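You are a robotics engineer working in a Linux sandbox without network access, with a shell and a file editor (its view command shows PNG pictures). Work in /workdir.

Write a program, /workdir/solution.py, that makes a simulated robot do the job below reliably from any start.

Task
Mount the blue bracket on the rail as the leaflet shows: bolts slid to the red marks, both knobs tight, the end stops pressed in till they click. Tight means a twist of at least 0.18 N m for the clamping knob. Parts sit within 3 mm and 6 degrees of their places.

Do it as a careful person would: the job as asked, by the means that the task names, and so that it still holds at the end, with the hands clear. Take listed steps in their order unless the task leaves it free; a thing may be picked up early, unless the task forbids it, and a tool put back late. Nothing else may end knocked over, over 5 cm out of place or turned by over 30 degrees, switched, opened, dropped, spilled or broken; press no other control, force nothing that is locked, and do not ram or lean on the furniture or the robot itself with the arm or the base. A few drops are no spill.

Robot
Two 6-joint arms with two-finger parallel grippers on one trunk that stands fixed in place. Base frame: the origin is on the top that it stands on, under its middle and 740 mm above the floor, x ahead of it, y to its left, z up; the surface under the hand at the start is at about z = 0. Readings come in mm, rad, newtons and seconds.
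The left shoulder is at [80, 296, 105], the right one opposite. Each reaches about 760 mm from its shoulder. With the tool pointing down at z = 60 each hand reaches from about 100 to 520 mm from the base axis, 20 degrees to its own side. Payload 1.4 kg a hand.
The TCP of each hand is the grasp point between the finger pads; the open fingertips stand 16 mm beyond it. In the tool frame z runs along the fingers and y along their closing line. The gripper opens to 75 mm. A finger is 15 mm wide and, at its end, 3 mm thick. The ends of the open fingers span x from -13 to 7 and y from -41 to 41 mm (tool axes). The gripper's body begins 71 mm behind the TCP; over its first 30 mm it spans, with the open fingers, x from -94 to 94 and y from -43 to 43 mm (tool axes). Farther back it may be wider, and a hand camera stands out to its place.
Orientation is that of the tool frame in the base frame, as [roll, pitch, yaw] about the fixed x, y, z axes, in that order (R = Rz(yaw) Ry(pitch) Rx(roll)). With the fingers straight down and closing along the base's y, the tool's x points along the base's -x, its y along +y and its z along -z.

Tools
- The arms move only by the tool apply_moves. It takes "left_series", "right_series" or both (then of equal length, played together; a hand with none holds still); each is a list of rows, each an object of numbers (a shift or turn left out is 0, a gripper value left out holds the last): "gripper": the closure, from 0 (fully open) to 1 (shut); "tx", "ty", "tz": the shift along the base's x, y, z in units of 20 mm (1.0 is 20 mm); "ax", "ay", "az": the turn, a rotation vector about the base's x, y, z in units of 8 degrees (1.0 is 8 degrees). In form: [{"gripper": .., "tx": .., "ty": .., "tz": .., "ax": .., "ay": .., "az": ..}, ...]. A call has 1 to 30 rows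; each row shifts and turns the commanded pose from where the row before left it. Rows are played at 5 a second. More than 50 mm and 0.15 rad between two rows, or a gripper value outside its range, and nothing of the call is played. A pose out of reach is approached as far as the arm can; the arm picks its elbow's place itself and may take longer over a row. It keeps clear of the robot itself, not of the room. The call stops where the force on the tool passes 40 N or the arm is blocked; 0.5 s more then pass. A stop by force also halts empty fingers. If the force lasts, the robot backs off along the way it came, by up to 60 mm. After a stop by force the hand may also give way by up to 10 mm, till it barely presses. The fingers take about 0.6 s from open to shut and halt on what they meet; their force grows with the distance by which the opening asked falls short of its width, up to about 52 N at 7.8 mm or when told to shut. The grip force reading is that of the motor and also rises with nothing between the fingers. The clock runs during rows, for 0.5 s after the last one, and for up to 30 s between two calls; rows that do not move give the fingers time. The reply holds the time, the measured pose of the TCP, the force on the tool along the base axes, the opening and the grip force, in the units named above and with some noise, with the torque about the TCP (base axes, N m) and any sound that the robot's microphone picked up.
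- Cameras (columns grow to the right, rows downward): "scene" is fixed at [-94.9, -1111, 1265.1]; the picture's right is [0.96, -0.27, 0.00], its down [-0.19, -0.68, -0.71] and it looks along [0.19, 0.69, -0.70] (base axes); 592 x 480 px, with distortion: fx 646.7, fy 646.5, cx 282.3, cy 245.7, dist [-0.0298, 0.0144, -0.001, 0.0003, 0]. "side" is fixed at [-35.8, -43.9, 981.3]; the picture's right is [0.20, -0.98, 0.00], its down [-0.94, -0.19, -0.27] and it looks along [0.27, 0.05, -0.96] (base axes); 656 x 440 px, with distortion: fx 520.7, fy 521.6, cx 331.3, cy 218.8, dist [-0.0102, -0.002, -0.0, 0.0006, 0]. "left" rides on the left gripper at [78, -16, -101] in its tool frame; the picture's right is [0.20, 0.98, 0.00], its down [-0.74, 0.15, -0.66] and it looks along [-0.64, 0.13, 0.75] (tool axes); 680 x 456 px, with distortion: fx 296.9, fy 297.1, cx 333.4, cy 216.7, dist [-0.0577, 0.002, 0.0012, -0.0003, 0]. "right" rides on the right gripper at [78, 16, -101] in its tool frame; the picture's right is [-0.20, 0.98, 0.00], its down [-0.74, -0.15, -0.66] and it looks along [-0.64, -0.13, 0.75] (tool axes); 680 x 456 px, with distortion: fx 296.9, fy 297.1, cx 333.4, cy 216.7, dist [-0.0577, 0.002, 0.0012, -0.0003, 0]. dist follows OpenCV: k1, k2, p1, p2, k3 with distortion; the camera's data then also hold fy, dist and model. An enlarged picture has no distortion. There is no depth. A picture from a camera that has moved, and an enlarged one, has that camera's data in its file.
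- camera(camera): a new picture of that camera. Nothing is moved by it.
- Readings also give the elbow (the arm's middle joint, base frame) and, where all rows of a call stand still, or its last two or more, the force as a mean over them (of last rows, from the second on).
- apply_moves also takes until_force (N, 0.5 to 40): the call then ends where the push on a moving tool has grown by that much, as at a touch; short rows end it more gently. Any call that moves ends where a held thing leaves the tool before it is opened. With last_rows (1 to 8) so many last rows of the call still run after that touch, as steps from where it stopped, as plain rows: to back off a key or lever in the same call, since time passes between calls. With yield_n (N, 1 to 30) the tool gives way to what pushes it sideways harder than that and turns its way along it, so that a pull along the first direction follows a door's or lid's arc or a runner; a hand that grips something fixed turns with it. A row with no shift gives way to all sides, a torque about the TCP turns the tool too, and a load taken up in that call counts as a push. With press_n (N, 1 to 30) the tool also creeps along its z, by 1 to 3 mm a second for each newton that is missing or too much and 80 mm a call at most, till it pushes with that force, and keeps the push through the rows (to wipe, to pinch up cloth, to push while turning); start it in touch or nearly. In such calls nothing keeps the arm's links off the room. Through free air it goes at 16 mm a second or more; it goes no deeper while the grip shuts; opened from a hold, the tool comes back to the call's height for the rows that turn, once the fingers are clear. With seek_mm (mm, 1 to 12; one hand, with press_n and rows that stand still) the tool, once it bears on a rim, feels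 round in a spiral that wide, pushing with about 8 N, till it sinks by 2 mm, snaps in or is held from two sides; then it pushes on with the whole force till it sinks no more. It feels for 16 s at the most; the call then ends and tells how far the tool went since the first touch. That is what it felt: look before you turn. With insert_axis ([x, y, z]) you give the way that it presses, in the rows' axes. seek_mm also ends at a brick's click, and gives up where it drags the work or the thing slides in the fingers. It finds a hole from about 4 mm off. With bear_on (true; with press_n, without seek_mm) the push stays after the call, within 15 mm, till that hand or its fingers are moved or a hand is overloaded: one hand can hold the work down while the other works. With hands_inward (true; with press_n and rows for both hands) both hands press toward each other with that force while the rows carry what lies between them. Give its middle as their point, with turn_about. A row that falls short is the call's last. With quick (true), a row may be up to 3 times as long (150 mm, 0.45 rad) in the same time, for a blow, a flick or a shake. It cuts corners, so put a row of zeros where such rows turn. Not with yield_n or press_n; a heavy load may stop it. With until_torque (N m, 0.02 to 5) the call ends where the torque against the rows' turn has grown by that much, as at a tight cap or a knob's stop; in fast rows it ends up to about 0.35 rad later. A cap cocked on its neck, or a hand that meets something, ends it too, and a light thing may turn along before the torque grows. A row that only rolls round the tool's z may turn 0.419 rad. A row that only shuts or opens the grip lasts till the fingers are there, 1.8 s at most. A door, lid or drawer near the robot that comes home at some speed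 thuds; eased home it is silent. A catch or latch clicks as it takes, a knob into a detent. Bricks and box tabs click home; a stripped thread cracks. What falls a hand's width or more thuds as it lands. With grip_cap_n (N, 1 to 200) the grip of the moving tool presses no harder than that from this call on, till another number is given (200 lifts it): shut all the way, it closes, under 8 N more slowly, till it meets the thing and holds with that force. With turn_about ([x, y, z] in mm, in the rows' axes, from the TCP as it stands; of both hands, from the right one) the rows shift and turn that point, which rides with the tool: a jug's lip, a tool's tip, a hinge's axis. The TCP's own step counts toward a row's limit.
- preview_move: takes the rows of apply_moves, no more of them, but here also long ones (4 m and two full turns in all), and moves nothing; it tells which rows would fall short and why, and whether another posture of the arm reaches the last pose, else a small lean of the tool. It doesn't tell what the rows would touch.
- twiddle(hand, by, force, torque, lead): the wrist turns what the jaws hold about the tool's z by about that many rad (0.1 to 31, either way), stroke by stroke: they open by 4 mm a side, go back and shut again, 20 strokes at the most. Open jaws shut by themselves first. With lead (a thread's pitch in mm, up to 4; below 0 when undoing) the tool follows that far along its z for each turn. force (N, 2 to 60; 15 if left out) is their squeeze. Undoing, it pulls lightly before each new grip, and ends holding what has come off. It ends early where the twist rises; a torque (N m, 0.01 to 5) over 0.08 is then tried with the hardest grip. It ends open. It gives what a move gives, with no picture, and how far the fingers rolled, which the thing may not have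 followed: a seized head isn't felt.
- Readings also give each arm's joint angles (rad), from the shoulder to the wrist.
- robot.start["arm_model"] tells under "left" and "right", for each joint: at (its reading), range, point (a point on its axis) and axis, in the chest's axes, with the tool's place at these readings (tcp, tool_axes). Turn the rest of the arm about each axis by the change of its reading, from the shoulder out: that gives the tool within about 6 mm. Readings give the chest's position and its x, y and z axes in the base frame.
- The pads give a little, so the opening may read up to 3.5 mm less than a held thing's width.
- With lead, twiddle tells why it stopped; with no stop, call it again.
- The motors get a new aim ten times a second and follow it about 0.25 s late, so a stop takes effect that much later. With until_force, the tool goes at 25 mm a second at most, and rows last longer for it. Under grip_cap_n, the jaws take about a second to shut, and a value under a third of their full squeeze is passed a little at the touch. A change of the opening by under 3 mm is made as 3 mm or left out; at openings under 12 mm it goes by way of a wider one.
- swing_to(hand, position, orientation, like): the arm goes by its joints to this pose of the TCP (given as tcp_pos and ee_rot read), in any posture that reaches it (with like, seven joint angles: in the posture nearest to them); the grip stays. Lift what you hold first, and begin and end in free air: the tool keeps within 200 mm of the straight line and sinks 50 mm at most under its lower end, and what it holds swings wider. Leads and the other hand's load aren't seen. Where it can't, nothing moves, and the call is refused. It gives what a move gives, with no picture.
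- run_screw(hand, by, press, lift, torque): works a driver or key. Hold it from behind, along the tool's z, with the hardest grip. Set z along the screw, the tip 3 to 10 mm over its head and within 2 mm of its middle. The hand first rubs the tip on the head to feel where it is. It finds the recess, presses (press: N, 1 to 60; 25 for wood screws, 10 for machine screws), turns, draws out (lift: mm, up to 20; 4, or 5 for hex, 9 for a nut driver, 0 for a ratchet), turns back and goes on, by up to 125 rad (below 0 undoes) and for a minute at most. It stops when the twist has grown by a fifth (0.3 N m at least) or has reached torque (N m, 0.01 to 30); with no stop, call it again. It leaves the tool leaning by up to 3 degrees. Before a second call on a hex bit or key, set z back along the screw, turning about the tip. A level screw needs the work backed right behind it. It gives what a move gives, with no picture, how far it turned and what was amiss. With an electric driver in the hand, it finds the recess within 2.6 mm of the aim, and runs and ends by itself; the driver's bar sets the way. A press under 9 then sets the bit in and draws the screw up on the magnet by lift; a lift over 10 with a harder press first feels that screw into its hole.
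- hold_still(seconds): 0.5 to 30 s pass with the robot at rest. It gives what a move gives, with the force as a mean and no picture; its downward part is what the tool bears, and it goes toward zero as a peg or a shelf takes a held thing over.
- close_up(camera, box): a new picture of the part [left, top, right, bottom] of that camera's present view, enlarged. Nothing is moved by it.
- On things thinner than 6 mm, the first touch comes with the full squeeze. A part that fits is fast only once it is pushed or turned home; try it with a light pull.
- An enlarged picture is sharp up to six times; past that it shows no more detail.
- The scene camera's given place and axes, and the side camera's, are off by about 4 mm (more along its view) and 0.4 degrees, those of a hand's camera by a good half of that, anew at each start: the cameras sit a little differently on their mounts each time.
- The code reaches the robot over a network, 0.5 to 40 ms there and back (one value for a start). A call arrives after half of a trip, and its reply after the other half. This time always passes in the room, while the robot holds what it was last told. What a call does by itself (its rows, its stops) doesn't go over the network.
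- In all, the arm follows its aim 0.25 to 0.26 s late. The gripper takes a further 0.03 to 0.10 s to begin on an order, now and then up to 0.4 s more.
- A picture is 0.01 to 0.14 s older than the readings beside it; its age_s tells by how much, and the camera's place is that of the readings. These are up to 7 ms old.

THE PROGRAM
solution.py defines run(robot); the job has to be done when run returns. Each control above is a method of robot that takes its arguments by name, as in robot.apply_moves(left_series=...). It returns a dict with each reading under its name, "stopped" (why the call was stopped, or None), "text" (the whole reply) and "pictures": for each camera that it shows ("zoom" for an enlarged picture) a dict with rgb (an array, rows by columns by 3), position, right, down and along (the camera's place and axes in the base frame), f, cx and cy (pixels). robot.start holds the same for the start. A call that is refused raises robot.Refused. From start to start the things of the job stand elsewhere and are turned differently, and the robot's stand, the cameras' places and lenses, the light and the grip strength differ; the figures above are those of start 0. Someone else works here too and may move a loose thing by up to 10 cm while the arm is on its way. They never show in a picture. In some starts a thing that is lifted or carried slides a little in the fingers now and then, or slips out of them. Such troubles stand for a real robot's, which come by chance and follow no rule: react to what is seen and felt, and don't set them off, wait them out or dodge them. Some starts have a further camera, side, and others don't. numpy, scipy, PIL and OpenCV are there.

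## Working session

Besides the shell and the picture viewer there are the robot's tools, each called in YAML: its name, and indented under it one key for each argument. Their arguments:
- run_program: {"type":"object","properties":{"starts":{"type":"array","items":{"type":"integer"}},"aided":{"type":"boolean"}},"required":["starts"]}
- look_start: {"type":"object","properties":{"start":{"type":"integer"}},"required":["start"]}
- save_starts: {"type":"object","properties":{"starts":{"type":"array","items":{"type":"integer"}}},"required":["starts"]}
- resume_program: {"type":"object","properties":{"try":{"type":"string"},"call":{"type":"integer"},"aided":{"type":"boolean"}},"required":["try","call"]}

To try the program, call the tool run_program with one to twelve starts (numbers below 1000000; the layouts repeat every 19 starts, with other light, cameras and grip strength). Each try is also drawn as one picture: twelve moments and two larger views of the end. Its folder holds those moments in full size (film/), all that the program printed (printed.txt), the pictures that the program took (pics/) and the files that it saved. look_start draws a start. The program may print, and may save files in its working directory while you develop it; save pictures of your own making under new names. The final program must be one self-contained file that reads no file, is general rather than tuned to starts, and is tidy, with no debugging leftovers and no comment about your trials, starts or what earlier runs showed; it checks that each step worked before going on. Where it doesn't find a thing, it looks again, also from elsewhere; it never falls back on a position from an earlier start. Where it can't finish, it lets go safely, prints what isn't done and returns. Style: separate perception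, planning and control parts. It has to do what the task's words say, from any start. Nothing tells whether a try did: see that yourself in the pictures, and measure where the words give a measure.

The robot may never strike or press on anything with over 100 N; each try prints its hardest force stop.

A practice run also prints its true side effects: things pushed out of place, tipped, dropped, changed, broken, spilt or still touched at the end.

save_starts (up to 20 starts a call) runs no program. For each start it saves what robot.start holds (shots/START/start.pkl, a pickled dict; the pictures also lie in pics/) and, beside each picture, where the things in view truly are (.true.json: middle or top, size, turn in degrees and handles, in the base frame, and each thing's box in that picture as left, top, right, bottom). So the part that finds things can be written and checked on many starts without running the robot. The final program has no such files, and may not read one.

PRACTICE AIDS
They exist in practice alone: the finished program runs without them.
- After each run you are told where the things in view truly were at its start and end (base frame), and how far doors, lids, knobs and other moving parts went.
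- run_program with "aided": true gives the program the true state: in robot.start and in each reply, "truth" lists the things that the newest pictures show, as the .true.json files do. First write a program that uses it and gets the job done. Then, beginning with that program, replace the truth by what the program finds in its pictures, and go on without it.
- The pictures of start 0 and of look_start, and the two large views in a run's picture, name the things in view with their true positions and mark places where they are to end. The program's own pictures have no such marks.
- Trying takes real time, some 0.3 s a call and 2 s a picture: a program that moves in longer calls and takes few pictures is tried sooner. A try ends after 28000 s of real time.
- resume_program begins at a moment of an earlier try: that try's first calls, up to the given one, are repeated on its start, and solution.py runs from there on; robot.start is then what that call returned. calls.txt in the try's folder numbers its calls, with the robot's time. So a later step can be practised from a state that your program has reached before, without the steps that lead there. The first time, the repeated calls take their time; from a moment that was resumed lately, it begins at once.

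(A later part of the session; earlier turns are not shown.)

View /workdir/runs/041_start144/film.png

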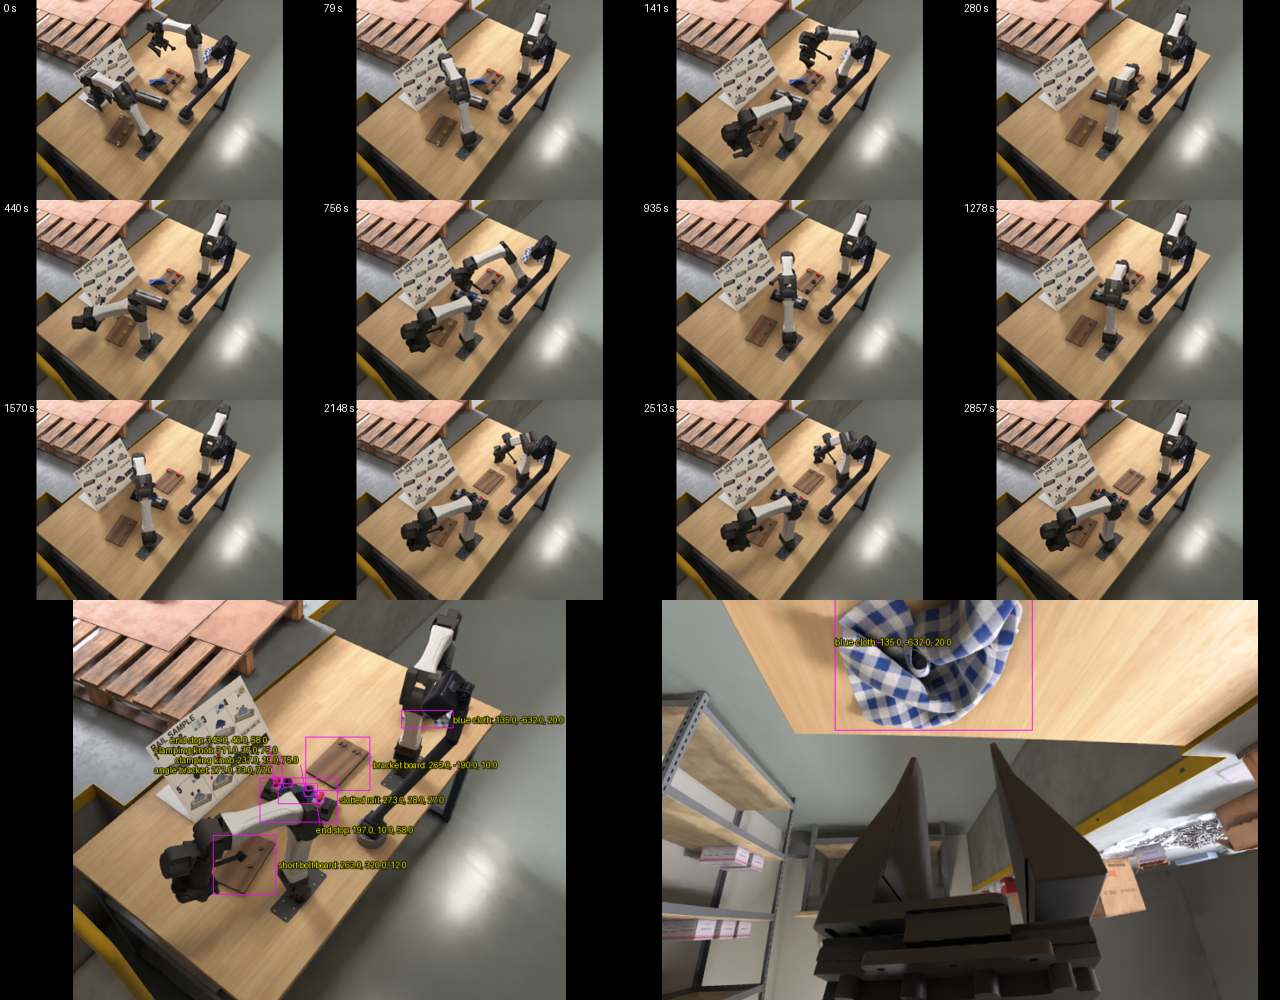

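```bash
cd /workdir && cmp solution.py tmp/solution040.py && echo "identical to tried build" && python3 -c "import ast;ast.parse(open('solution.py').read());print('parses')" && wc -l solution.py && grep -nE "open\(|pickle|np\.load|imread|truth" solution.py | head
```

```text
identical to tried build
parses
2522 solution.py
```

```bash
cd /workdir && ls -l --time-style=full-iso solution.py tmp/solution040.py && ls runs/041_start144 | head -30 && md5sum solution.py && find runs -path '*04[01]_*' -name '*.py' -exec md5sum {} + | awk '{print $1}' | sort | uniq -c; ls -ld --time-style=full-iso runs/039* runs/040* runs/041* | awk '{print $6,$7,$9}'; tail -5 solution.py
```

```text
-rw-r--r-- 1 agent agent 124599 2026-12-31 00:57:32.939106659 +0000 solution.py
-rw-r--r-- 1 agent agent 124599 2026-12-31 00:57:46.131665018 +0000 tmp/solution040.py
calls.txt
film
film.png
pics
printed.txt
solution.py
d2819e290801adc0ae4ab9b73209331b  solution.py
     24 d2819e290801adc0ae4ab9b73209331b
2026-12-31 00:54:54.272656792 runs/039_start110
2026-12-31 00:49:25.904641094 runs/039_start112
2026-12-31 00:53:40.576653269 runs/039_start116
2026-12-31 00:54:15.328654930 runs/039_start129
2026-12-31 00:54:19.268655119 runs/039_start77
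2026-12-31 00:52:51.368650917 runs/039_start97
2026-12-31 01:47:16.656807018 runs/040_start135
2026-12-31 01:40:44.632788277 runs/040_start136
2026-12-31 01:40:38.124787966 runs/040_start139
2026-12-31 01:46:16.204804128 runs/040_start140
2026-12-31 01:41:46.128791217 runs/040_start141
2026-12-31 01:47:14.588806919 runs/040_start142
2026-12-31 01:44:26.444798881 runs/040_start146
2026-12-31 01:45:44.988802636 runs/040_start150
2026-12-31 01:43:20.268795717 runs/040_start151
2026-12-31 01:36:54.580777279 runs/040_start152
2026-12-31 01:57:41.752836901 runs/040_start153
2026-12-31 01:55:46.588831396 runs/040_start167
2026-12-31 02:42:32.024965513 runs/041_start137
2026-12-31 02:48:55.284983836 runs/041_start138
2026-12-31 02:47:11.152978857 runs/041_start143
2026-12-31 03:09:12.997042050 runs/041_start144
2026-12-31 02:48:00.252981205 runs/041_start145
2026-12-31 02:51:33.472991398 runs/041_start147
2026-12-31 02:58:28.229011226 runs/041_start149
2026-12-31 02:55:20.845002268 runs/041_start154
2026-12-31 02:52:20.300993637 runs/041_start160
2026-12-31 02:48:05.624981462 runs/041_start161
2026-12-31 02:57:56.477009708 runs/041_start172
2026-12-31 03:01:38.173020306 runs/041_start186
    job.stand_clear()
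    for kind, end in job.undone():
        print("Not done:", kind.name, {-1: "at the rail's first end", 0: "", 1: "at the rail's second end"}[end])
    if not job.undone():
        print("The bracket is mounted: both knobs are tight and both end stops have clicked.")
```

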